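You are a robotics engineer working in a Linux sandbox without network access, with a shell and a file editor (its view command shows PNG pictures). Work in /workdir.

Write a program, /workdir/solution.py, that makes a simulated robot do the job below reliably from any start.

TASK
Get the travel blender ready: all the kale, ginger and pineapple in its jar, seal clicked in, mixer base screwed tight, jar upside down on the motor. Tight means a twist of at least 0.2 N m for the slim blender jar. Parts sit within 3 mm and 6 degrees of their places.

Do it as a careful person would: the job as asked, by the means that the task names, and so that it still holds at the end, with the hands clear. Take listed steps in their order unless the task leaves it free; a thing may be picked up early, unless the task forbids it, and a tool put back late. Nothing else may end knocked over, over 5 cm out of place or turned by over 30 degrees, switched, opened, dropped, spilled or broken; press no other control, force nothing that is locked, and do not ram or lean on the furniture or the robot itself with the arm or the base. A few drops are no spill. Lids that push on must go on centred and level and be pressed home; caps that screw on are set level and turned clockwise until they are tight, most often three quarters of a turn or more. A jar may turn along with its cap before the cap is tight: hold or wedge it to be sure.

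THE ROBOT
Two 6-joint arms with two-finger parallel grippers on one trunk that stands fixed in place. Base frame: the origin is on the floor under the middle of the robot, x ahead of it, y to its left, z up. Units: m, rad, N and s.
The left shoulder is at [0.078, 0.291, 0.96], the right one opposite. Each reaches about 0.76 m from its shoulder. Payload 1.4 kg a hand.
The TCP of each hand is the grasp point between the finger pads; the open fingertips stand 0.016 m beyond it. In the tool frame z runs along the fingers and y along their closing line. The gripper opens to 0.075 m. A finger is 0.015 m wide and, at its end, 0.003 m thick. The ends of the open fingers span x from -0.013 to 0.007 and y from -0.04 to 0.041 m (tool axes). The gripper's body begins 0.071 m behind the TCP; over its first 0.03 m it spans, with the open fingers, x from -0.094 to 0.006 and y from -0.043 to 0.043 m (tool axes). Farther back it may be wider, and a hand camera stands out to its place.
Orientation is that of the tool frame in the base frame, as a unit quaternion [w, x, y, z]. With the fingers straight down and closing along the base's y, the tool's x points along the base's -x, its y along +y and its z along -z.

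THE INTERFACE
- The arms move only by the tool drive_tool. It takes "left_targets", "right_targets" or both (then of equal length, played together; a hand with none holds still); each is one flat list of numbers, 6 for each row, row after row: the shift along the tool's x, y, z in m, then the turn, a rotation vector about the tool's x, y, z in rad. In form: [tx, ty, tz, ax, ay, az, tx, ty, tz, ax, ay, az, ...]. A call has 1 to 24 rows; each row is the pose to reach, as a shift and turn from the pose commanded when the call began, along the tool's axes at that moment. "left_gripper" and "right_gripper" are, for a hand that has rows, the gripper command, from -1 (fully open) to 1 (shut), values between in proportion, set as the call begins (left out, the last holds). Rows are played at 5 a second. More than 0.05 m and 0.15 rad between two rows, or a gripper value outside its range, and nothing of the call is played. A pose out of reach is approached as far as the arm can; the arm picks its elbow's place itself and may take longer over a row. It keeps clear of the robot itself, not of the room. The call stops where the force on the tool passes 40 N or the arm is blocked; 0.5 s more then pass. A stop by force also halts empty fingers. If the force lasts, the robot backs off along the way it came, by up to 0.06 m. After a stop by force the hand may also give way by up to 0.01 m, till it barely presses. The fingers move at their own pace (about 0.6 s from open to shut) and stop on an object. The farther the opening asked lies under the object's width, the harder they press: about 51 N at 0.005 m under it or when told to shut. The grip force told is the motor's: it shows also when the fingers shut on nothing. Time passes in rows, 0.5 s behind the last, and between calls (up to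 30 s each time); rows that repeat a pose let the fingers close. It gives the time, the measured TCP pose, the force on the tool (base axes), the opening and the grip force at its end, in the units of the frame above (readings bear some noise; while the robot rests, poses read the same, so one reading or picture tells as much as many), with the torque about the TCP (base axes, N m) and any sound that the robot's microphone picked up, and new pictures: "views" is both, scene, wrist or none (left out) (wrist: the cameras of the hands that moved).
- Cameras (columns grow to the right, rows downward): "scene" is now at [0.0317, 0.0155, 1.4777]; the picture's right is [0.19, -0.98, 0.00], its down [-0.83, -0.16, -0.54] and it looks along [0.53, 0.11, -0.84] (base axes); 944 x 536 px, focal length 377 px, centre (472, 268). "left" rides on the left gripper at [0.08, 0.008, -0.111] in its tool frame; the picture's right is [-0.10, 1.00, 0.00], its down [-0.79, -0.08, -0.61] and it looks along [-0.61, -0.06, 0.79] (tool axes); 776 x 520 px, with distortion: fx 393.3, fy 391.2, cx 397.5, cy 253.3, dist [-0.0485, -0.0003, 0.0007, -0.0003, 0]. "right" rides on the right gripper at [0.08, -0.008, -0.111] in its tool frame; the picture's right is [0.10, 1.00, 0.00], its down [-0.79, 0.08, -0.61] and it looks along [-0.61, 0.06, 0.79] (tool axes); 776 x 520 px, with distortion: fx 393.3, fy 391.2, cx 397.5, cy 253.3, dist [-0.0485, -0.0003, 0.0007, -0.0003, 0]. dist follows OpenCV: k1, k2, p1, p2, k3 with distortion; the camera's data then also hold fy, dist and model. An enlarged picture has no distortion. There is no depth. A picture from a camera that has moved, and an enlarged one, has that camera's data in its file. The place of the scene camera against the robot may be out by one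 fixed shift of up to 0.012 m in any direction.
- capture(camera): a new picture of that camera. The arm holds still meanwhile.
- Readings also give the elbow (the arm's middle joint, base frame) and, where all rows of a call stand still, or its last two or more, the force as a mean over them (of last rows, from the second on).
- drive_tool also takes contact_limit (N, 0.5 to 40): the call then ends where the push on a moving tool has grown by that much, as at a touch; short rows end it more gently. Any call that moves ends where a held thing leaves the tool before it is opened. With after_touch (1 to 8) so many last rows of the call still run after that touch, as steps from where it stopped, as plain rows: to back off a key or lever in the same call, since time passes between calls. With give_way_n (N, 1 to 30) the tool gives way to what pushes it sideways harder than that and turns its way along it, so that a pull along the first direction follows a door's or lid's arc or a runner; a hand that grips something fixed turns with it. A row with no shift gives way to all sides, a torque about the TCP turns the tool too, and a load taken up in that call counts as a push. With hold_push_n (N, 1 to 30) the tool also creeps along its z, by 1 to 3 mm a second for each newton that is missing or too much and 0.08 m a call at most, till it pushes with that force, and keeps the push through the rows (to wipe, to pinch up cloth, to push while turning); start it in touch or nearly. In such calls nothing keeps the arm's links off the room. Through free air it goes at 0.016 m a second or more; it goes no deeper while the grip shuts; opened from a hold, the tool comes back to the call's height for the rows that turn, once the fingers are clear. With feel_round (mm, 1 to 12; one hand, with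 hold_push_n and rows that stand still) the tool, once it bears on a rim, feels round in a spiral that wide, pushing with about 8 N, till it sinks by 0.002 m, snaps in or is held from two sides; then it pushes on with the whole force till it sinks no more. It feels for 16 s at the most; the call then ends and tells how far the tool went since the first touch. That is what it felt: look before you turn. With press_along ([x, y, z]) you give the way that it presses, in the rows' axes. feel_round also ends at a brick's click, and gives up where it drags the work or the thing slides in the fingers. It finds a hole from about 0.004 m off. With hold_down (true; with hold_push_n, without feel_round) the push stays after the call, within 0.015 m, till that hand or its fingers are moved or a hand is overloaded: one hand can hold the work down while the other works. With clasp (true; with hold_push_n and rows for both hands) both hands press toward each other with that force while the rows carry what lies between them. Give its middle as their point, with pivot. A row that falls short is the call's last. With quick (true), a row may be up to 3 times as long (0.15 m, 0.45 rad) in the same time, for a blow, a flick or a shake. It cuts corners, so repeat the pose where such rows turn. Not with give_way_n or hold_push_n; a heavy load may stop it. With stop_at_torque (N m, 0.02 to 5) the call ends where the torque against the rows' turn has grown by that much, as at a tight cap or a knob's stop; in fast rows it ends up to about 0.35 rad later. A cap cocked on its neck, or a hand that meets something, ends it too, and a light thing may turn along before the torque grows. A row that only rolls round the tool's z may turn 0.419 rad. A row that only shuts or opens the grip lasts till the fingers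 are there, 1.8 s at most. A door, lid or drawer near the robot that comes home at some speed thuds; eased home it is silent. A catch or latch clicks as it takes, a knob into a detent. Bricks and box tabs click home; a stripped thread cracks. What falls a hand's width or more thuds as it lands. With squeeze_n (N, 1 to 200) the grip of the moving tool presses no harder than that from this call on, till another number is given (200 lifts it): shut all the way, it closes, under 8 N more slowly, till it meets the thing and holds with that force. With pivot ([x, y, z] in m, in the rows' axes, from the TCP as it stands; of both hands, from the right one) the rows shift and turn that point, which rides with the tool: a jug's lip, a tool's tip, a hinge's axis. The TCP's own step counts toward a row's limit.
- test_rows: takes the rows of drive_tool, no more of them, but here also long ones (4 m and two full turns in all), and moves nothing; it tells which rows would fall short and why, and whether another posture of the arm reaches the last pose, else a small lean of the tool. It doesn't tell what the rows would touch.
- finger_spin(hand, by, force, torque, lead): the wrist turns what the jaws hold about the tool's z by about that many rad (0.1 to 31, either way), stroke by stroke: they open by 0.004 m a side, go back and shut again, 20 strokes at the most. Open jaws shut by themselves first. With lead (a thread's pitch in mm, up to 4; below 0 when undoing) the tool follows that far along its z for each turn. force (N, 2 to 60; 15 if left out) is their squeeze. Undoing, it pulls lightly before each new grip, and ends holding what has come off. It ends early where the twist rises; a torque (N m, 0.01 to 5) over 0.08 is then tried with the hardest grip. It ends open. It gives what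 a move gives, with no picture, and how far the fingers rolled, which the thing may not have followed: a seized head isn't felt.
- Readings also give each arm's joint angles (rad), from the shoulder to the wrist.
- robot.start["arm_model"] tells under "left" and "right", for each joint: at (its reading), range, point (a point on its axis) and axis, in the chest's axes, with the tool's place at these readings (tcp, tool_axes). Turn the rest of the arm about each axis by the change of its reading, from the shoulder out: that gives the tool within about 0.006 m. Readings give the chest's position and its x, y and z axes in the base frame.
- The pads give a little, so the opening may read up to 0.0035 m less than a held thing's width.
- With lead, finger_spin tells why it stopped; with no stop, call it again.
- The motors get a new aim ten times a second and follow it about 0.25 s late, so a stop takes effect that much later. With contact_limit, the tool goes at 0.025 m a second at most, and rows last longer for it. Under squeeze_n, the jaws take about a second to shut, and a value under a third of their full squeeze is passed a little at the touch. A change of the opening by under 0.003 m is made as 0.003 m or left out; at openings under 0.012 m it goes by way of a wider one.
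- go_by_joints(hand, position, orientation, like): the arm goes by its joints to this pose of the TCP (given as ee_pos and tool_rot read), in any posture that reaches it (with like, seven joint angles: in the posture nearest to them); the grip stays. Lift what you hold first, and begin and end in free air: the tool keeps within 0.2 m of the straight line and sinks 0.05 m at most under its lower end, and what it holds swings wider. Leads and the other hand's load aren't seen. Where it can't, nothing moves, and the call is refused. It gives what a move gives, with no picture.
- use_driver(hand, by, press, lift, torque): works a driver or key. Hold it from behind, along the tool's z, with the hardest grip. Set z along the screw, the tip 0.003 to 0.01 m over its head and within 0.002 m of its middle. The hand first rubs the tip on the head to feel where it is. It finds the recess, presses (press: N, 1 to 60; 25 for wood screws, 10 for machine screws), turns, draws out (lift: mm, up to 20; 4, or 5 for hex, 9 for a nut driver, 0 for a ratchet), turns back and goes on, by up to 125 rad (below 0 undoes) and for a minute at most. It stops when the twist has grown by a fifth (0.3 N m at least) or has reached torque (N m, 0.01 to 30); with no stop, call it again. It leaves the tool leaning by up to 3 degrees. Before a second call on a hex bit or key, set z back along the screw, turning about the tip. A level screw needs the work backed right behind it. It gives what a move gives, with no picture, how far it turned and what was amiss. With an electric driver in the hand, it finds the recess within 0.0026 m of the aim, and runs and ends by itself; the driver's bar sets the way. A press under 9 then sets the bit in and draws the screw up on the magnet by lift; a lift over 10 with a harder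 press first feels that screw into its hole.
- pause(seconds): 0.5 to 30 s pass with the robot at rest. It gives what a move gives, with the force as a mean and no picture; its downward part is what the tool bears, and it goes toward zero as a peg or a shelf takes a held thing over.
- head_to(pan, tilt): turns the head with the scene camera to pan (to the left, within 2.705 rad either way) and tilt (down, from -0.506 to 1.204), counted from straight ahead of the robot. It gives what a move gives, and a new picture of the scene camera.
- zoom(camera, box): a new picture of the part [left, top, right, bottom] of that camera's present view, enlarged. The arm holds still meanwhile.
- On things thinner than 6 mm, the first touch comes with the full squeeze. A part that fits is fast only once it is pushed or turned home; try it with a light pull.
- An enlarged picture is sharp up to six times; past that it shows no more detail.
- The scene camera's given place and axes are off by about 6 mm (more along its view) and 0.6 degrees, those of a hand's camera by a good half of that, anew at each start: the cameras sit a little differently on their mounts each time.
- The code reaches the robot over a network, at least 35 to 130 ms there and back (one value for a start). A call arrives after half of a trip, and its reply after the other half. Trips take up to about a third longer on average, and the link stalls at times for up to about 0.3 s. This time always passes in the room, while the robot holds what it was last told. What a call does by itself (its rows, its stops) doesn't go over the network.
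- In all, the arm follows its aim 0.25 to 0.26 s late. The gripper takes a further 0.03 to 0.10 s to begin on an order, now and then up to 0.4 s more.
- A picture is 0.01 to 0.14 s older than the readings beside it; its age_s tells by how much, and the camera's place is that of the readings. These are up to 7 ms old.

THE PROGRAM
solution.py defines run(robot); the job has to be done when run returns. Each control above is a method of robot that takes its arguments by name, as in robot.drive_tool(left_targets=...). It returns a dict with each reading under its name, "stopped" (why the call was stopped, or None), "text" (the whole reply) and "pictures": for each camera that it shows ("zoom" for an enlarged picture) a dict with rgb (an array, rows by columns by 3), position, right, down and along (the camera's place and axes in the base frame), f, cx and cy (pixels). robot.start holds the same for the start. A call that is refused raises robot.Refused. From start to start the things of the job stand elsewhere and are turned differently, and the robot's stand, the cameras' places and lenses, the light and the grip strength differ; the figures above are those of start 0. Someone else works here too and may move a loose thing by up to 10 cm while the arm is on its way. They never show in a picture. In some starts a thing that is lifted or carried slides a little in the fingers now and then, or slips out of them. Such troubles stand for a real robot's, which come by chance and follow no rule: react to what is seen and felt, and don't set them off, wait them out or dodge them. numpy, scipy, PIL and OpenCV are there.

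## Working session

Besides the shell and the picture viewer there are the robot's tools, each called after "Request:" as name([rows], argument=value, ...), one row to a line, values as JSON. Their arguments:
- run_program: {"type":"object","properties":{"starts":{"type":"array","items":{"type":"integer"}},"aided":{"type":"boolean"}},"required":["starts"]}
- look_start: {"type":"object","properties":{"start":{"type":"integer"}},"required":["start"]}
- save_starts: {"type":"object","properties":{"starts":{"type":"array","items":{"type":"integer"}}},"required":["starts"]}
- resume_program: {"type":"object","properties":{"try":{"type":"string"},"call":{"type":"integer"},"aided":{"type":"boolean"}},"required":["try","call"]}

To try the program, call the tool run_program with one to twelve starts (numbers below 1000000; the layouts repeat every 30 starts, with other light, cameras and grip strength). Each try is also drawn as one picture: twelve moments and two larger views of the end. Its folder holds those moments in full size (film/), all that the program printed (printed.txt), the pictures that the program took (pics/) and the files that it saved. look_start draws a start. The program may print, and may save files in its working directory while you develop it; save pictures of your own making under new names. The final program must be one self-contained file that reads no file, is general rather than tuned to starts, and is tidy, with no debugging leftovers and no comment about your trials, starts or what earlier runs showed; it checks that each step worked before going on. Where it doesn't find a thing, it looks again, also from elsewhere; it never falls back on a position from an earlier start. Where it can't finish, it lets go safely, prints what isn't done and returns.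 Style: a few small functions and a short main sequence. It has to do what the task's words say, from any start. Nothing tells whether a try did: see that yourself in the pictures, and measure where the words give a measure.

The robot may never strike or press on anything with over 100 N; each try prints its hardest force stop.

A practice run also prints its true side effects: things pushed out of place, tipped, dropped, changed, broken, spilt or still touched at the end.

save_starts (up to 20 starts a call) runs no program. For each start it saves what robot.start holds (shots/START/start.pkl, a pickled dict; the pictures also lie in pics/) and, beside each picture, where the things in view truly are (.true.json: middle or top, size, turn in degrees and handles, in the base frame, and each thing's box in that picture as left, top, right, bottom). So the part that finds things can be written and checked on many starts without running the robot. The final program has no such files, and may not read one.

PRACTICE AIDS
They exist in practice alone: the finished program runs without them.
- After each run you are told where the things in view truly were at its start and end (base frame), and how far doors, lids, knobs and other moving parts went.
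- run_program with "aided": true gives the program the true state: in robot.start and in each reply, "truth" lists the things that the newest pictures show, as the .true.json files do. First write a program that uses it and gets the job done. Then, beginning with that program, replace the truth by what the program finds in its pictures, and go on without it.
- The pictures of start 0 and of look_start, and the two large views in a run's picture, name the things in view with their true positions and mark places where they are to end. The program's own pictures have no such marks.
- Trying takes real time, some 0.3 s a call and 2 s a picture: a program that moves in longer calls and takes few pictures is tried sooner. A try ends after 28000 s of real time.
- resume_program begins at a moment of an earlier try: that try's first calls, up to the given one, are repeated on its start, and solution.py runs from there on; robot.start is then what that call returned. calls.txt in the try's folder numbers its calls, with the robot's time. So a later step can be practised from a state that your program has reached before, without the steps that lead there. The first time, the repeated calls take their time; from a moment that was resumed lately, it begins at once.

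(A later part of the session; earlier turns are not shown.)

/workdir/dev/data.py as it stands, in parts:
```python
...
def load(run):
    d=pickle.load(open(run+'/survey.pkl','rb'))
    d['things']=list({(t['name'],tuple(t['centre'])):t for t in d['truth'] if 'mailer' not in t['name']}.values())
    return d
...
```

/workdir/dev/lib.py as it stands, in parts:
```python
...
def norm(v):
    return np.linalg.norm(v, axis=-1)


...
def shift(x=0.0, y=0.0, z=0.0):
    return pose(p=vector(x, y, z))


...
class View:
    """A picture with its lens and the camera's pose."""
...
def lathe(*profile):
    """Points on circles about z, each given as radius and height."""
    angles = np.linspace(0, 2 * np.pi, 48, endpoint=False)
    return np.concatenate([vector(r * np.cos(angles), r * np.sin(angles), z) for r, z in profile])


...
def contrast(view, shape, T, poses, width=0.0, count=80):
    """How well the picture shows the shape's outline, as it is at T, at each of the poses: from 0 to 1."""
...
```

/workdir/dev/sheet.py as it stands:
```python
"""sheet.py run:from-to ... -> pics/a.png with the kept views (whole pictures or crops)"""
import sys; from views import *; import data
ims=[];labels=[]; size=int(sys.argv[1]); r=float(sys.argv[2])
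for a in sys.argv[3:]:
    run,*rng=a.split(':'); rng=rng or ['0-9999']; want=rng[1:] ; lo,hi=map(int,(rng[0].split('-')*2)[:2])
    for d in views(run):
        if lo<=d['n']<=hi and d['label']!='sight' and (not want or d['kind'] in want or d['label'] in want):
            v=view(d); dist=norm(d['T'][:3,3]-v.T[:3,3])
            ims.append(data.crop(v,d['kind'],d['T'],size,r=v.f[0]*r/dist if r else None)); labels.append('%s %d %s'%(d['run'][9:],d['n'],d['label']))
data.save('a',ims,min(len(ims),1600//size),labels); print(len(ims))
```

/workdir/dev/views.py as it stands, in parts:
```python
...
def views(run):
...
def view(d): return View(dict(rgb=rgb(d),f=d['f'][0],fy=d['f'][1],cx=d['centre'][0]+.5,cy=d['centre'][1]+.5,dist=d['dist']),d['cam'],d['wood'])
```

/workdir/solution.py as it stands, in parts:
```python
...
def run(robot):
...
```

Request:
resume_program(try="043_start155", call=303, aided=true)

```text
start 155: the program ran to its end; ended at 436 s after 22 calls; force stops 0; side effects: none; picture: runs/045_start155/film.png
truly, at the start (base frame, m): small mixer base middle [0.55, -0.031, 0.758], turned -137.0 degrees; pineapple cube middle [0.269, 0.375, 0.752], turned 65.0 degrees; pineapple cube middle [0.319, 0.184, 0.764], turned -54.0 degrees; pineapple cube middle [0.457, 0.048, 0.752], turned 149.0 degrees; ginger nub middle [0.472, -0.05, 0.751], turned -136.0 degrees; kale wad middle [0.482, 0.284, 0.752], turned -81.0 degrees; kale wad middle [0.438, 0.33, 0.752], turned 24.0 degrees; kale wad middle [0.291, 0.1, 0.752], turned -99.0 degrees; seal ring middle [0.569, -0.161, 0.757], turned -24.0 degrees; slim blender jar middle [0.65, -0.015, 0.817], turned 130.0 degrees; small chopping board middle [0.348, 0.212, 0.746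], turned -47.0 degrees; travel blender motor middle [0.548, 0.138, 0.791], turned -45.0 degrees; ginger shot pack middle [0.244, 0.477, 0.758], turned 43.0 degrees
truly, at the end (base frame, m): small mixer base middle [0.384, -0.022, 0.758], turned -177.0 degrees; pineapple cube middle [0.421, 0.185, 0.768], turned -25.0 degrees; seal ring middle [0.384, -0.022, 0.76], turned 98.0 degrees; slim blender jar middle [0.42, 0.186, 0.829], turned 154.0 degrees; small chopping board middle [0.348, 0.212, 0.746], turned -47.0 degrees; drying rest middle [0.57, -0.161, 0.747], turned -25.0 degrees
pressed [305] t=420 left [ 0.3818 -0.0121  0.7737] open 0.0408 ff 0.0 F [-0.4, 1.3, 17.7] M [0.1, 0.09, -0.04]
    truth small mixer base [0.385, -0.023, 0.758] [0.06, 0.06, 0.036] yaw -177.0 tilt 0 [0.74, 0.776]
up25 [307] t=421 left [ 0.3822 -0.0128  0.7874] open 0.0411 ff 0.0 F [1.3, -0.9, -1.4] M [0.0, 0.0, 0.0]
    truth small mixer base [0.384, -0.021, 0.758] [0.06, 0.06, 0.036] yaw -177.0 tilt 0 [0.74, 0.776]
0.0378 0.0381 0.1
0.041 0.0411 0.0
0.039 0.0381 0.1
0.0445 0.0441 0.0
0.041 0.0411 0.0
0.038 0.0381 0.1
down [320] t=432 left [ 0.3804 -0.0123  0.7747] open 0.0408 ff 0.0 F [-1.3, 1.8, 10.0] M [0.05, 0.14, -0.02]
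    truth small mixer base [0.384, -0.021, 0.758] [0.06, 0.06, 0.036] yaw -177.0 tilt 0 [0.74, 0.776]
378 [322] t=434 left [ 0.3818 -0.0132  0.775 ] open 0.0366 ff 3.5 F [-1.1, 2.4, 8.0] M [0.04, 0.17, 0.01]
    truth small mixer base [0.385, -0.022, 0.758] [0.06, 0.06, 0.036] yaw -177.0 tilt 0 [0.74, 0.776]
+3 [324] t=435 left [ 0.3832 -0.0119  0.7744] open 0.0393 ff 0.2 F [-1.4, 1.2, 10.1] M [0.1, 0.1, 0.0]
    truth small mixer base [0.384, -0.022, 0.758] [0.06, 0.06, 0.036] yaw -177.0 tilt 0 [0.74, 0.776]
up25 [326] t=436 left [ 0.3821 -0.0138  0.7917] open 0.0396 ff 0.1 F [-0.2, 0.2, -0.5] M [-0.01, -0.04, 0.03]
    truth small mixer base [0.384, -0.022, 0.758] [0.06, 0.06, 0.036] yaw -177.0 tilt 0 [0.74, 0.776]
```

```bash
cd /workdir/dev; grep -h -B3 "jar is not where" /workdir/runs/043_*/log.txt | grep -E "fit jar" | cut -c1-120; for r in 150 152 154 156; do grep "! .*jar is not where" /workdir/runs/043_start$r/log.txt | sed "s/.*call/$r/"; done; python3 - <<'E'
import re,glob,subprocess
args=[]
for r in (150,152,154,156):
    ns=re.findall(r'call (\d+) the jar is not where',open(f'/workdir/runs/043_start{r}/log.txt').read())[:3]
    args+=[f'043_start{r}:{n}:jar' for n in ns]
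subprocess.run(['python3','sheet.py','400','0.12']+args)
E
```

```text
[ 53  95s]       fit jar 0.07 moved [0.  0.  0.  1.1 0.8 0. ] err [-2.  1.  1.]
[142 205s]    fit jar 0.11 moved [ 0.   0.   0.   2.  -0.1  0. ] err [ 2. -7.  1.]
[ 53  95s]       fit jar 0.10 moved [0.  0.  0.  0.7 0.9 0. ] err [-0.  2.  1.]
[ 63 114s]       fit jar 0.08 moved [ 0.   0.   0.   4.8 -0.1  0. ] err [4. 1. 1.]
[ 73 133s]       fit jar 0.10 moved [ 0.   0.   0.   2.1 -0.1  0. ] err [1. 1. 1.]
[ 83 152s]       fit jar 0.10 moved [ 0.   0.   0.  -0.8 -0.4  0. ] err [-2.  0.  1.]
[215 349s]    fit jar 0.11 moved [0.  0.  0.  0.4 0.3 0. ] err [ 1. -1.  1.]
150 53 the jar is not where it was seen
152 142 the jar is not where it was seen
154 53 the jar is not where it was seen
154 63 the jar is not where it was seen
154 73 the jar is not where it was seen
154 83 the jar is not where it was seen
156 215 the jar is not where it was seen
12
```

View /workdir/pics/a.png

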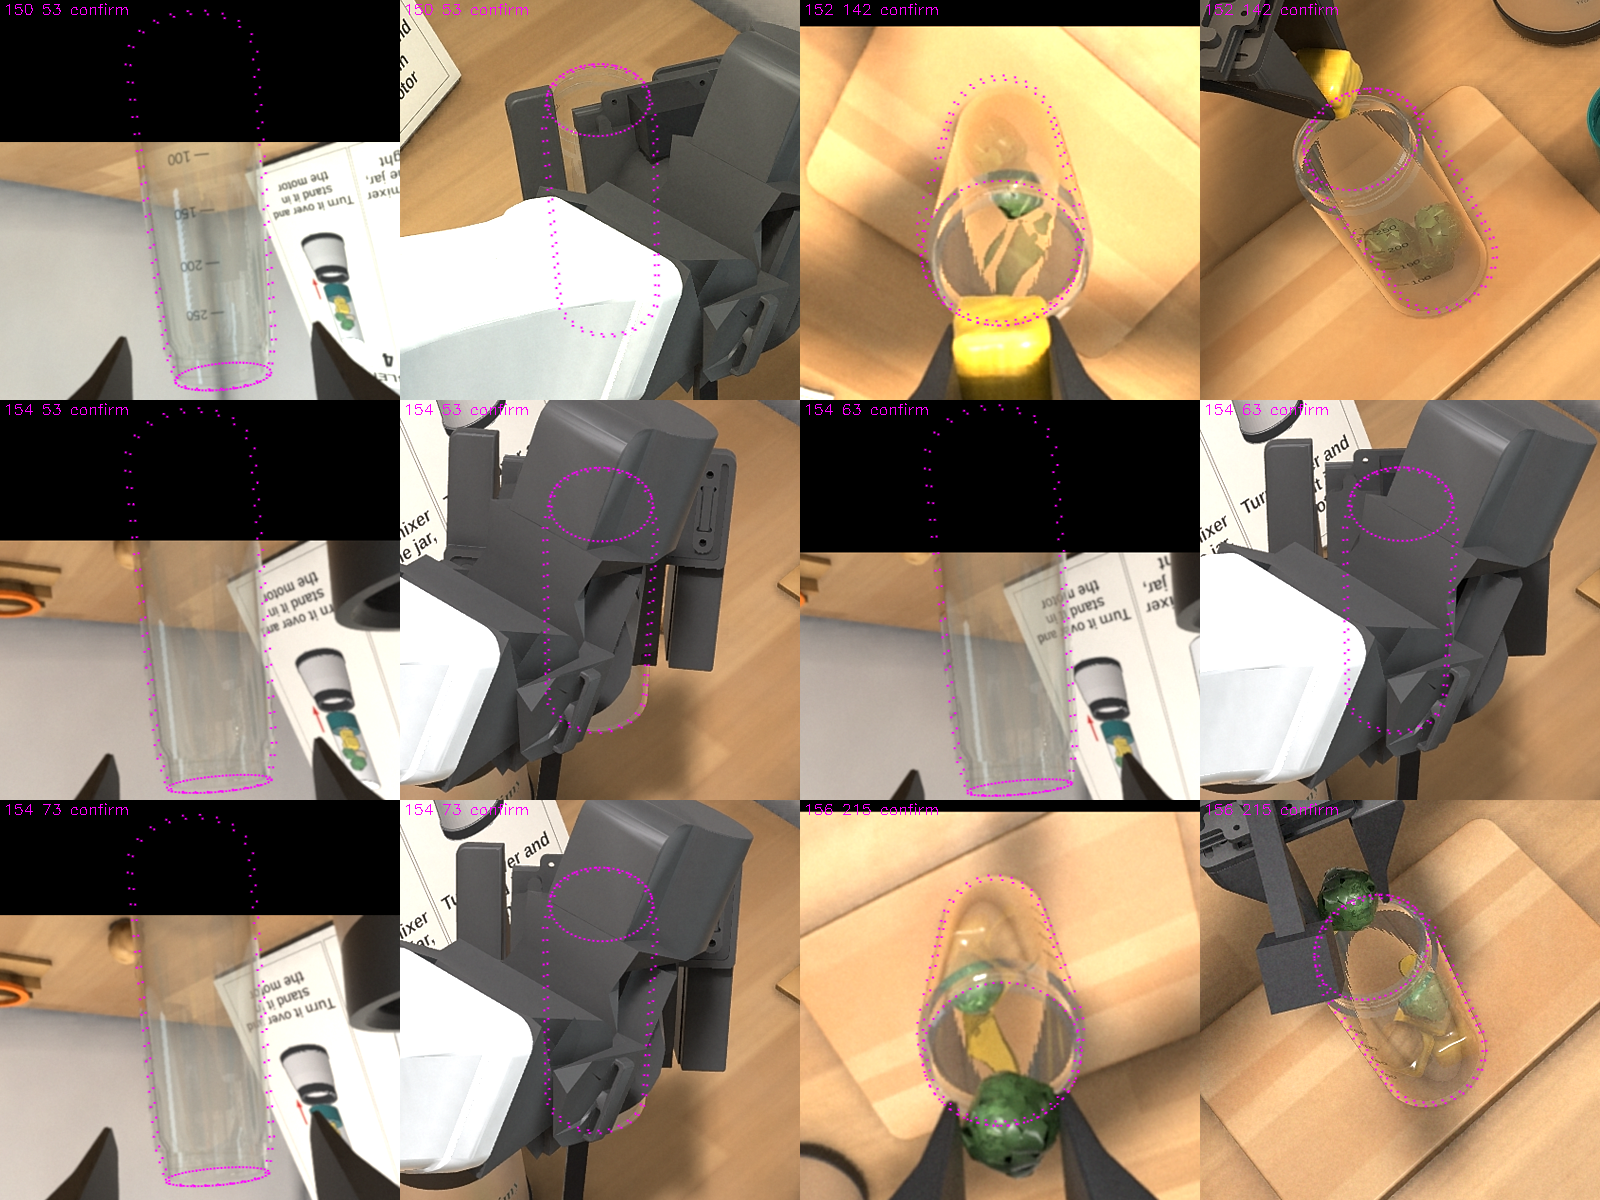

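```bash
cd /workdir/dev; grep "fit jar" /workdir/runs/043_start152/log.txt | sed 's/  */ /g'| cut -c1-90; for r in 150 152 153 159; do echo == $r; awk '/screw_base/{f=1} f' /workdir/runs/043_start$r/log.txt | grep -E "hold |seat \[|stroke|twist|in hand|!|hand_over|put_down" | sed 's/  */ /g; s/stopped in row.*//' | cut -c1-130; done
```

```text
[ 53 95s] fit jar 0.24 moved [0. 0. 0. 1.1 0.6 0. ] err [-0. -1. 1.]
[ 83 139s] fit jar 0.20 moved [ 0. 0. 0. -1.6 1.2 0. ] err [-2. -1. 1.]
[100 160s] fit jar 0.16 moved [ 0. 0. 0. 0.5 -0.1 0. ] err [-2. -1. 1.]
[119 181s] fit jar 0.13 moved [ 0. 0. 0. 1.8 -5.4 0. ] err [ 0. -7. 1.]
[142 205s] fit jar 0.11 moved [ 0. 0. 0. 2. -0.1 0. ] err [ 2. -7. 1.]
[168 256s] fit jar 0.11 moved [ 0. 0. 0. 0.7 -3.5 0. ] err [ 0. -6. 1.]
[190 286s] fit jar 0.18 moved [ 0. 0. 0. -2.5 4.4 0. ] err [-2. -2. 1.]
[211 317s] fit jar 0.18 moved [0. 0. 0. 1.3 1. 0. ] err [-1. -1. 1.]
[226 337s] fit jar 0.15 moved [ 0. 0. 0. -0.2 -0.9 0. ] err [-1. -2. 1.]
[360 536s] fit jar 0.19 moved [ 0. 0. 0. -2.4 3.2 0. ] err [-3. 1. 1.]
== 150
[343 499s] in hand base err [1. 1. 1.] open 0.0592 30.5
[343 499s] hand_over right T[0. 0. 0.008] z[0. 0. 1.] 
[346 505s] hold base [0.54 0.66 0.65 0.58]
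[346 505s] hold moved 1.9 before err [ 1. -1. -3.] after err [ 2. 0. -2.]
[351 511s] hold base [0.59 0.54 0.53 0.55]
[351 511s] hold moved 0.0 before err [ 2. 0. -2.] after err [ 2. 0. -2.]
[358 519s] in hand base err [ 2. 0. -2.] open 0.0592 30.6
[362 524s] in hand base err [ 1. -0. -0.] open 0.0592 30.2
[372 542s] hold base [0.59 0.69 0.69 0.7 ]
[372 542s] hold moved 1.5 before err [-0. -2. -3.] after err [-0. -1. -2.]
[378 554s] seat [ 0.298 -0.528 3.146]
[379 558s] stroke 1.5989142060891604 None
[385 571s] stroke 1.585989207534647 None
[391 584s] stroke 1.5839854792750123 None
[397 598s] stroke 1.5619855373269462 None
[404 608s] stroke 0.17499956544208098 
[405 610s] twist [-0.05, 0.0, 0.26] [0.07, 0.0, -0.19]
[406 611s] twist [-0.11, 0.09, 0.31] [0.1, 0.02, -0.28]
[407 612s] twist [-0.06, 0.12, 0.59] [0.07, -0.14, -0.54]
[411 618s] in hand blender err [-1. -0. 0.] open 0.0592 38.8
[429 642s] in hand blender err [-0. 1. 1.] open 0.0583 44.3
[429 642s] hand_over right T[-0.001 -0.001 0.02 ] z[0.47 0.32 0.82] 
[432 647s] hold blender [0.33 0.4 0.4 0.38]
[432 647s] hold moved 3.5 before err [ 0. 0. -2.] base err [ 2. 1. -2.] after err [ 2. 0. -2.] base err [ 1. 1. -2.]
[436 654s] hold blender [0.33 0.38 0.37 0.34]
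[436 654s] hold moved 1.1 before err [ 1. 1. -2.] base err [ 1. 1. -2.] after err [ 1. 0. -2.] base err [ 0. 1. -2.]
[444 664s] in hand blender err [ 1. 0. -2.] open 0.0583 43.9
[448 673s] in hand blender err [ 3. 0. -1.] open 0.0589 43.2
[453 677s] hold blender [0.3 0.44 0.23 0.17]
[453 677s] hold moved 2.0 before err [ 2. -1. -2.] base err [-0. 0. -2.] after err [ 2. -1. -2.] base err [-2. 1. -2.]
[458 689s] seat [ 1.82 -2.56 -2.236]
[459 689s] in hand blender err [ 4. -3. -2.] open 0.0589 42.8
== 152
[337 494s] in hand base err [ 0. -0. 3.] open 0.0592 25.4
[337 494s] hand_over right T[0. 0. 0.008] z[0. 0. 1.] 
[340 500s] hold base [0.49 0.8 0.8 0.8 ]
[340 500s] hold moved 1.6 before err [ 1. -3. -1.] after err [ 2. -2. 0.]
[345 507s] hold base [0.72 0.73 0.72 0.73]
[345 507s] hold moved 0.0 before err [ 1. -2. -0.] after err [ 1. -2. -0.]
[351 516s] in hand base err [ 1. -2. -1.] open 0.0592 25.9
[356 527s] in hand base err [ 2. -3. -1.] open 0.0588 30.3
[369 548s] hold base [0.54 0.79 0.79 0.79]
[369 548s] hold moved 4.9 before err [-1. 0. -2.] after err [ 0. -3. 0.]
[375 560s] seat [ 1.187 -0.26 5.397]
[376 564s] stroke 1.5940915791879926 None
[382 577s] stroke 1.5929571006753347 None
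[388 590s] stroke 1.5880582624439545 None
[395 604s] stroke 1.5879854997637686 None
[402 619s] stroke 1.5100992692163246 
[410 631s] stroke 0.04204036683797154 
[411 632s] twist [-0.06, 0.13, 0.35] [0.03, -0.19, -0.3]
[412 633s] twist [0.01, 0.07, 0.55] [-0.05, -0.13, -0.56]
[416 640s] in hand blender err [-2. 0. 0.] open 0.0588 35.5
[438 667s] in hand blender err [-1. 0. 1.] open 0.0588 39.9
[438 667s] hand_over right T[-0.001 -0. 0.02 ] z[0.4 0.2 0.9] 
[442 675s] hold blender [0.13 0.32 0.31 0.31]
[442 675s] hold moved 0.0 before err [ 3. -2. -0.] base err [ 3. -2. -0.] after err [ 3. -2. -0.] base err [ 3. -2. -0.]
[446 682s] hold blender [0.22 0.27 0.27 0.24]
[446 682s] hold moved 0.0 before err [ 2. -2. 1.] base err [ 1. -1. 1.] after err [ 2. -2. 1.] base err [ 1. -1. 1.]
[452 691s] in hand blender err [ 2. -2. 0.] open 0.0588 40.0
[457 702s] in hand blender err [ 2. -1. 1.] open 0.0592 40.5
[462 706s] hold blender [0. 0.42 0.27 0.15]
[462 706s] hold moved 4.4 before err [ 3. -3. -0.] base err [ 2. -2. 1.] after err [ 2. -2. -2.] base err [-1. -0. -1.]
[466 717s] seat [ 4.435 -1.108 -2.487]
[467 717s] in hand blender err [ 5. -0. -2.] open 0.0592 40.6
== 153
[328 447s] in hand base err [ 2. -1. -1.] open 0.0595 27.0
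[328 447s] hand_over right T[0. 0. 0.008] z[0. 0. 1.] 
[331 453s] hold base [0.36 0.71 0.7 0.67]
[331 453s] hold moved 3.9 before err [ 0. -0. -2.] after err [ 3. -0. 1.]
[336 458s] hold base [0.65 0.7 0.69 0.69]
[336 458s] hold moved 0.6 before err [3. 0. 1.] after err [ 3. -0. 1.]
[345 467s] in hand base err [ 3. -0. 1.] open 0.0595 26.5
[349 473s] in hand base err [ 3. 0. -1.] open 0.0594 28.3
[363 494s] hold base [0.78 0.78 0.77 0.78]
[363 494s] hold moved 0.0 before err [ 1. -1. -1.] after err [ 1. -1. -1.]
[368 504s] seat [-1.792 -1.874 2.447]
[369 509s] stroke 1.5829479610553292 None
[376 523s] stroke 1.5859377133548413 None
[384 538s] stroke 1.5829987787434958 None
[390 552s] stroke 1.4710177872128503 
[397 562s] stroke 0.07699309351148954 
[398 563s] twist [-0.01, 0.03, 0.33] [-0.04, 0.03, -0.3]
[399 564s] twist [-0.02, 0.08, 0.6] [-0.12, -0.06, -0.55]
[403 570s] in hand blender err [2. 2. 0.] open 0.0594 33.4
[425 597s] in hand blender err [0. 1. 4.] open 0.059 41.7
[425 597s] hand_over right T[-0.001 -0. 0.02 ] z[0.49 0.17 0.85] 
[428 602s] hold blender [0.15 0.58 0.58 0.55]
[428 602s] hold moved 3.1 before err [ 1. -3. 2.] base err [ 1. -3. 2.] after err [ 1. -2. 3.] base err [ 2. -1. 1.]
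[432 608s] hold blender [0.41 0.55 0.54 0.39]
[432 608s] hold moved 1.8 before err [ 1. -1. 3.] base err [2. 0. 0.] after err [ 1. -1. 4.] base err [ 2. -1. 1.]
[440 618s] in hand blender err [ 1. -2. 3.] open 0.059 42.3
[444 627s] in hand blender err [0. 0. 1.] open 0.0589 42.1
[449 631s] hold blender [0.11 0.33 0.21 0.12]
[449 631s] hold moved 0.0 before err [2. 1. 1.] base err [4. 3. 1.] after err [2. 1. 1.] base err [4. 3. 1.]
[455 644s] seat [ 2.81 0.837 -0.763]
[456 644s] in hand blender err [ 2. 3. -1.] open 0.0589 41.9
== 159
[333 480s] in hand base err [ 2. -0. 1.] open 0.0592 26.6
[333 480s] hand_over right T[0. 0. 0.008] z[0. 0. 1.] 
[336 485s] hold base [0.54 0.62 0.63 0.62]
[336 485s] hold moved 2.2 before err [ 5. -1. -2.] after err [ 4. 0. -1.]
[341 490s] hold base [0.62 0.64 0.65 0.63]
[341 490s] hold moved 0.0 before err [ 3. -0. -1.] after err [ 3. -0. -1.]
[349 499s] in hand base err [ 3. 1. -1.] open 0.0592 26.4
[353 505s] in hand base err [2. 1. 0.] open 0.0591 30.1
[365 524s] hold base [0.68 0.79 0.79 0.78]
[365 524s] hold moved 3.5 before err [ 2. 1. -3.] after err [ 3. -1. -1.]
[371 536s] seat [ 0.534 -0.568 3.613]
[372 540s] stroke 1.592908102434016 None
[379 554s] stroke 1.5940148841998452 None
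[386 567s] stroke 1.5879856926776121 None
[394 583s] stroke 1.542009712607779 
[401 593s] stroke 0.012015114126786776 
[402 594s] twist [0.07, 0.07, 0.32] [-0.08, -0.12, -0.27]
[403 596s] twist [0.04, 0.12, 0.64] [-0.1, -0.14, -0.6]
[407 602s] in hand blender err [-0. 0. -2.] open 0.0592 35.9
[428 629s] in hand blender err [ 1. -0. 1.] open 0.0592 40.7
[428 629s] hand_over right T[-0.001 -0. 0.02 ] z[0.49 0.1 0.87] 
[431 634s] hold blender [0.07 0.3 0.24 0.15]
[431 634s] hold moved 0.0 before err [-1. 0. 1.] base err [-1. 1. 1.] after err [-1. 0. 1.] base err [-1. 1. 1.]
[435 641s] hold blender [0.09 0.29 0.27 0.18]
[435 641s] hold moved 0.0 before err [-1. 1. 0.] base err [-1. 1. 0.] after err [-1. 1. 0.] base err [-1. 1. 0.]
[441 649s] in hand blender err [-1. 2. 0.] open 0.0592 41.3
[445 657s] in hand blender err [-1. 3. 0.] open 0.058 41.6
[450 661s] hold blender [0.08 0.22 0.2 0.12]
[450 661s] hold moved 0.0 before err [ 2. 1. -1.] base err [ 2. 2. -1.] after err [ 2. 1. -1.] base err [ 2. 2. -1.]
[455 674s] seat [-0.021 -0.397 -2.235]
[456 674s] in hand blender err [ 2. 0. -2.] open 0.058 41.4
```

```bash
cd /workdir/dev; cat views.py; cat > jareval.py <<'E'
import sys,gc,glob; from views import *; import lib
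from harness import restore
pairs=[]
for run in sorted(glob.glob('/workdir/runs/03[4-9]_*')+glob.glob('/workdir/runs/04[0-3]_*')):
    if not (os.path.exists(run+'/cal.pkl') and os.path.exists(run+'/views.pkl')): continue
    try: off=pickle.load(open(run+'/cal.pkl','rb'))[0].off/1000
    except Exception as e:
        lib.Rig0=lib.Rig; off=pickle.load(open(run+'/cal.pkl','rb'))[0].off/1000
    ds=[d for d in views(run.split('/')[-1]) if d['kind']=='jar' and d['label']=='confirm']
    by={}
    for d in ds: by.setdefault(d['n'],[]).append(d)
    for n,p in by.items():
        t=[u for u in p[0]['truth'] or [] if 'jar' in u['name']]
        if len(p)==2 and t and t[0]['tilt']<3:
            true=np.array(t[0]['centre'])+off; true[2]=p[0]['T'][2,3]
            if norm(true-p[0]['T'][:3,3])<0.012:
                for d in p: d.pop('truth')
                pairs.append((run[-12:],n,true,p))
print(len(pairs)); pickle.dump(pairs,open('/workdir/pics/jarpairs.pkl','wb'))
E
python3 jareval.py; ls -la /workdir/pics/jarpairs.pkl
```

```text
import pickle,glob,cv2,numpy as np
from lib import *
def views(run):
    out=[]
    for r in sorted(glob.glob('/workdir/runs/'+run)):
        try: f=open(r+'/views.pkl','rb')
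        except FileNotFoundError: continue
        while True:
            try: d=pickle.load(f)
            except EOFError: break
            d['run']=r.split('/')[-1]; out.append(d)
    return out
def rgb(d): return cv2.imdecode(d['png'],1)
def view(d): return View(dict(rgb=rgb(d),f=d['f'][0],fy=d['f'][1],cx=d['centre'][0]+.5,cy=d['centre'][1]+.5,dist=d['dist']),d['cam'],d['wood'])Traceback (most recent call last):
  File "/workdir/dev/jareval.py", line 5, in <module>
    if not (os.path.exists(run+'/cal.pkl') and os.path.exists(run+'/views.pkl')): continue
            ^^
NameError: name 'os' is not defined. Did you forget to import 'os'?
ls: cannot access '/workdir/pics/jarpairs.pkl': No such file or directory
```

```bash
cd /workdir/dev; sed -i '1s/import sys,gc,glob/import os,sys,gc,glob/' jareval.py; python3 jareval.py; cat > jareval2.py <<'E'
import os; os.environ['OMP_NUM_THREADS']='1'; os.environ['OPENBLAS_NUM_THREADS']='1'
import sys,gc; from views import *; import lib
cv2.setNumThreads(1)
pairs=pickle.load(open('/workdir/pics/jarpairs.pkl','rb'))
RIM=lathe((NECK_R,JAR_H)); IN=lathe((NECK_R-0.0025,JAR_H)); J93=JAR*[.93,.93,1]
NECK=lathe((NECK_R,JAR_H),(NECK_R,JAR_H-NECK_H))
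V={'now':JAR_BEFORE_WALL,
 'rimedge':JAR_BEFORE_WALL+[(RIM,'edge',0.7)],
 'rim1':[(J93,'haze',1),(JAR,'edge',.7),(RIM,'haze',1),(J93,'shade',1)],
 'both':[(J93,'haze',1),(JAR,'edge',.7),(RIM,'haze',.7),(RIM,'edge',.7),(J93,'shade',1)],
 'edges':[(J93,'haze',.5),(JAR,'edge',1),(RIM,'haze',.5),(RIM,'edge',1),(J93,'shade',.5)],
 'full':[(JAR,'haze',1),(JAR,'edge',.7),(RIM,'haze',.7),(RIM,'edge',.7),(J93,'shade',1)],
}
part=int(sys.argv[1]); out=[]; R=np.random.default_rng(part)
lib.View.map=lambda s,n: s.maps.setdefault(n,None) if n in s.maps else s.maps.setdefault(n,np.asarray(MAPS[n](*s.channels),np.float32))
for run,n,true,p in pairs[part::2]:
    vs=[view(d) for d in p]; top=vs[0].T[2,3]-true[2]>0.24
    a=R.uniform(0,7); T0=shift(*true)@shift(*R.normal(0,0.002,2)); T1=shift(*true)@shift(*(R.uniform(.02,.07)*np.array([np.cos(a),np.sin(a)])))
    row={}
    for k,sh in V.items():
        s,T=fit(vs,sh,T0,[0,0,0,.003,.003,0]); s1,_=fit(vs,sh,T1,[0,0,0,.003,.003,0])
        row[k]=(s,s1,*(T[:2,3]-true[:2])*1000,*[contrast(v,sh,T,T[None])[0] for v in vs])
    out.append((run,n,top,row)); del vs; gc.collect()
pickle.dump(out,open(f'/tmp/je{part}.pkl','wb'))
E
cat > jareval3.py <<'E'
import pickle,numpy as np
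np.set_printoptions(precision=3,suppress=True,linewidth=200)
o=pickle.load(open('/tmp/je0.pkl','rb'))+pickle.load(open('/tmp/je1.pkl','rb'))
for top in (True,False):
    print('top' if top else 'side',sum(x[2]==top for x in o))
    for k in o[0][3]:
        a=np.array([x[3][k] for x in o if x[2]==top]); e=np.hypot(a[:,2],a[:,3])
        print('%8s'%k,'pos',np.percentile(a[:,0],[0,2,10,50]),'neg',np.percentile(a[:,1],[50,90,98]),'err',np.percentile(e,[50,90,98,100]).round(1),'bias',a[:,2:4].mean(0).round(1),'views',np.median(a[:,4:],0))
E
time (python3 jareval2.py 0 & python3 jareval2.py 1; wait); python3 jareval3.py
```

```text
0
top 0
real	0m0.349s
user	0m0.629s
sys	0m0.036s
Traceback (most recent call last):
  File "/workdir/dev/jareval3.py", line 6, in <module>
    for k in o[0][3]:
             ~^^^
IndexError: list index out of range
```

```bash
cd /workdir/dev; python3 - <<'E'
from views import *; import lib
lib.Rig0=lib.Rig
ds=[d for d in views('043_start152') if d['kind']=='jar' and d['label']=='confirm']
print(len(ds),[d['n'] for d in ds]); print([ (u['name'],u['centre'],u['tilt']) for u in ds[2]['truth'] if 'jar' in u['name']],ds[2]['T'][:3,3],pickle.load(open('/workdir/runs/043_start152/cal.pkl','rb'))[0].off)
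E
```

```text
20 [53, 53, 83, 83, 100, 100, 119, 119, 142, 142, 168, 168, 190, 190, 211, 211, 226, 226, 360, 360]
[('slim blender jar', [0.314, 0.226, 0.829], 180)] [0.31023549 0.22765321 0.752     ] [-1.5620958   2.88723107 -0.5       ]
```

```bash
cd /workdir/dev; sed -i "s/t\[0\]\['tilt'\]<3/t[0]['tilt']>176/" jareval.py; python3 jareval.py; time (python3 jareval2.py 0 & python3 jareval2.py 1; wait); python3 jareval3.py
```

```text
304
top 205
     now pos [0.102 0.131 0.15  0.174] neg [0.061 0.087 0.109] err [1.4 3.2 4.4 7.9] bias [ 0.  -0.8] views [0.144 0.2  ]
 rimedge pos [0.161 0.186 0.199 0.223] neg [0.087 0.119 0.14 ] err [1.3 2.7 4.1 4.6] bias [-0.  -0.7] views [0.204 0.238]
    rim1 pos [0.118 0.154 0.179 0.218] neg [0.058 0.083 0.099] err [1.3 2.8 4.  9.2] bias [-0.1 -0.7] views [0.205 0.236]
    both pos [0.173 0.195 0.212 0.241] neg [0.085 0.113 0.136] err [1.3 2.7 4.  4.5] bias [-0.1 -0.7] views [0.229 0.25 ]
   edges pos [0.243 0.259 0.289 0.348] neg [0.128 0.166 0.192] err [1.3 2.5 3.7 4.1] bias [-0.  -0.7] views [0.344 0.351]
    full pos [0.184 0.221 0.249 0.298] neg [0.085 0.113 0.136] err [1.1 2.2 3.6 5.5] bias [-0.1 -0.8] views [0.268 0.326]
side 99
     now pos [0.064 0.068 0.11  0.176] neg [0.061 0.091 0.112] err [1.5 3.2 4.6 6.5] bias [-0.8  0. ] views [0.185 0.175]
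 rimedge pos [0.085 0.094 0.133 0.196] neg [0.081 0.114 0.138] err [1.6 3.8 6.6 8. ] bias [-0.5 -0.1] views [0.19  0.204]
    rim1 pos [0.057 0.076 0.1   0.174] neg [0.052 0.075 0.094] err [1.6 3.2 4.5 5.7] bias [-1.  0.] views [0.145 0.208]
    both pos [0.086 0.09  0.122 0.196] neg [0.074 0.109 0.126] err [1.7 3.8 6.6 7.7] bias [-0.8 -0.1] views [0.165 0.228]
   edges pos [0.105 0.125 0.163 0.244] neg [0.11  0.15  0.186] err [1.7 4.  7.7 9.2] bias [-0.4 -0.2] views [0.205 0.285]
    full pos [0.064 0.092 0.128 0.209] neg [0.076 0.108 0.139] err [1.6 3.3 4.9 7.3] bias [-0.9 -0.1] views [0.157 0.258]
real	5m28.483s
user	10m42.264s
sys	0m2.198s
```

```bash
cd /workdir/dev; grep -E "things|close_on.*ring|fit ring" /workdir/runs/034_start134/log.txt | sed 's/  */ /g' | grep -o -E "^\[[ 0-9]*|rest@[^]]*\]|ring@[^]]*\]|fit ring.*" | tr '\n' ' ' | cut -c1-1200; python3 - <<'E'
from views import *
seen=None
for d in views('034_start134'):
    t={u['name']:u['centre'] for u in d['truth'] or [] if 'rest' in u['name'] or 'seal' in u['name']}
    if len(t)and t!=seen: print(d['n'],t); seen=t
E
```

```text
[ 50 83 ring@[0.67 0.005 0.755] rest@[0.67 0.005 0.74 ] [ 76 122 rest@[0.67 0.005 0.74 ] ring@[0.67 0.005 0.755] [138 200 rest@[0.67 0.005 0.74 ] ring@[0.67 0.005 0.755] [249 343 rest@[0.67 0.005 0.74 ] ring@[0.67 0.005 0.755] [269 378 fit ring 0.78 moved [ 0. 0. 0. -0.2 -0.2 0. ] err [-1. 1. 1.] [269 378 ring@[0.67 0.005 0.755] [274 386 [281 393 rest@[0.67 0.005 0.74 ] ring@[0.675 0.014 0.755] [284 401 fit ring 0.76 moved [ 0. 0. 0. -0.6 1. 0. ] err [-1. 2. 1.] [284 401 ring@[0.675 0.015 0.755] [338 472 rest@[0.67 0.005 0.74 ] [425 621 rest@[0.67 0.005 0.74 ] [467 686 rest@[0.67 0.005 0.74 ] [477 702 rest@[0.67 0.005 0.74 ] [487 718 rest@[0.67 0.005 0.74 ] [497 733 rest@[0.67 0.005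 0.74 ] [515 758 rest@[0.67 0.005 0.74 ] 
53 {'seal ring': [0.676, 0.003, 0.757], 'drying rest': [0.676, 0.003, 0.747]}
90 {'seal ring': [0.676, 0.003, 0.757]}
97 {'seal ring': [0.676, 0.003, 0.757], 'drying rest': [0.676, 0.003, 0.747]}
106 {'seal ring': [0.676, 0.003, 0.757]}
141 {'seal ring': [0.676, 0.003, 0.757], 'drying rest': [0.676, 0.003, 0.747]}
150 {'seal ring': [0.676, 0.003, 0.757]}
159 {'seal ring': [0.676, 0.003, 0.757], 'drying rest': [0.676, 0.003, 0.747]}
171 {'seal ring': [0.676, 0.003, 0.757]}
178 {'seal ring': [0.676, 0.003, 0.757], 'drying rest': [0.676, 0.003, 0.747]}
186 {'seal ring': [0.676, 0.003, 0.757]}
194 {'seal ring': [0.676, 0.003, 0.757], 'drying rest': [0.676, 0.003, 0.747]}
204 {'seal ring': [0.676, 0.003, 0.757]}
212 {'seal ring': [0.676, 0.003, 0.757], 'drying rest': [0.676, 0.003, 0.747]}
226 {'seal ring': [0.676, 0.003, 0.757]}
252 {'seal ring': [0.676, 0.003, 0.757], 'drying rest': [0.676, 0.003, 0.747]}
284 {'seal ring': [0.681, 0.012, 0.757], 'drying rest': [0.679, -0.003, 0.747]}
292 {'seal ring': [0.4, 0.02, 0.821], 'drying rest': [0.681, -0.005, 0.747]}
299 {'seal ring': [0.401, 0.022, 0.761], 'drying rest': [0.681, -0.005, 0.747]}
342 {'seal ring': [0.401, 0.022, 0.76], 'drying rest': [0.681, -0.005, 0.747]}
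351 {'seal ring': [0.401, 0.022, 0.797], 'drying rest': [0.681, -0.005, 0.747]}
361 {'seal ring': [0.301, -0.003, 1.002]}
369 {'seal ring': [0.324, 0.297, 1.297]}
440 {'seal ring': [0.281, 0.314, 0.912]}
470 {'drying rest': [0.681, -0.005, 0.747]}
480 {'seal ring': [0.492, 0.128, 0.77], 'drying rest': [0.681, -0.005, 0.747]}
490 {'drying rest': [0.681, -0.005, 0.747]}
500 {'seal ring': [0.492, 0.128, 0.77], 'drying rest': [0.681, -0.005, 0.747]}
```

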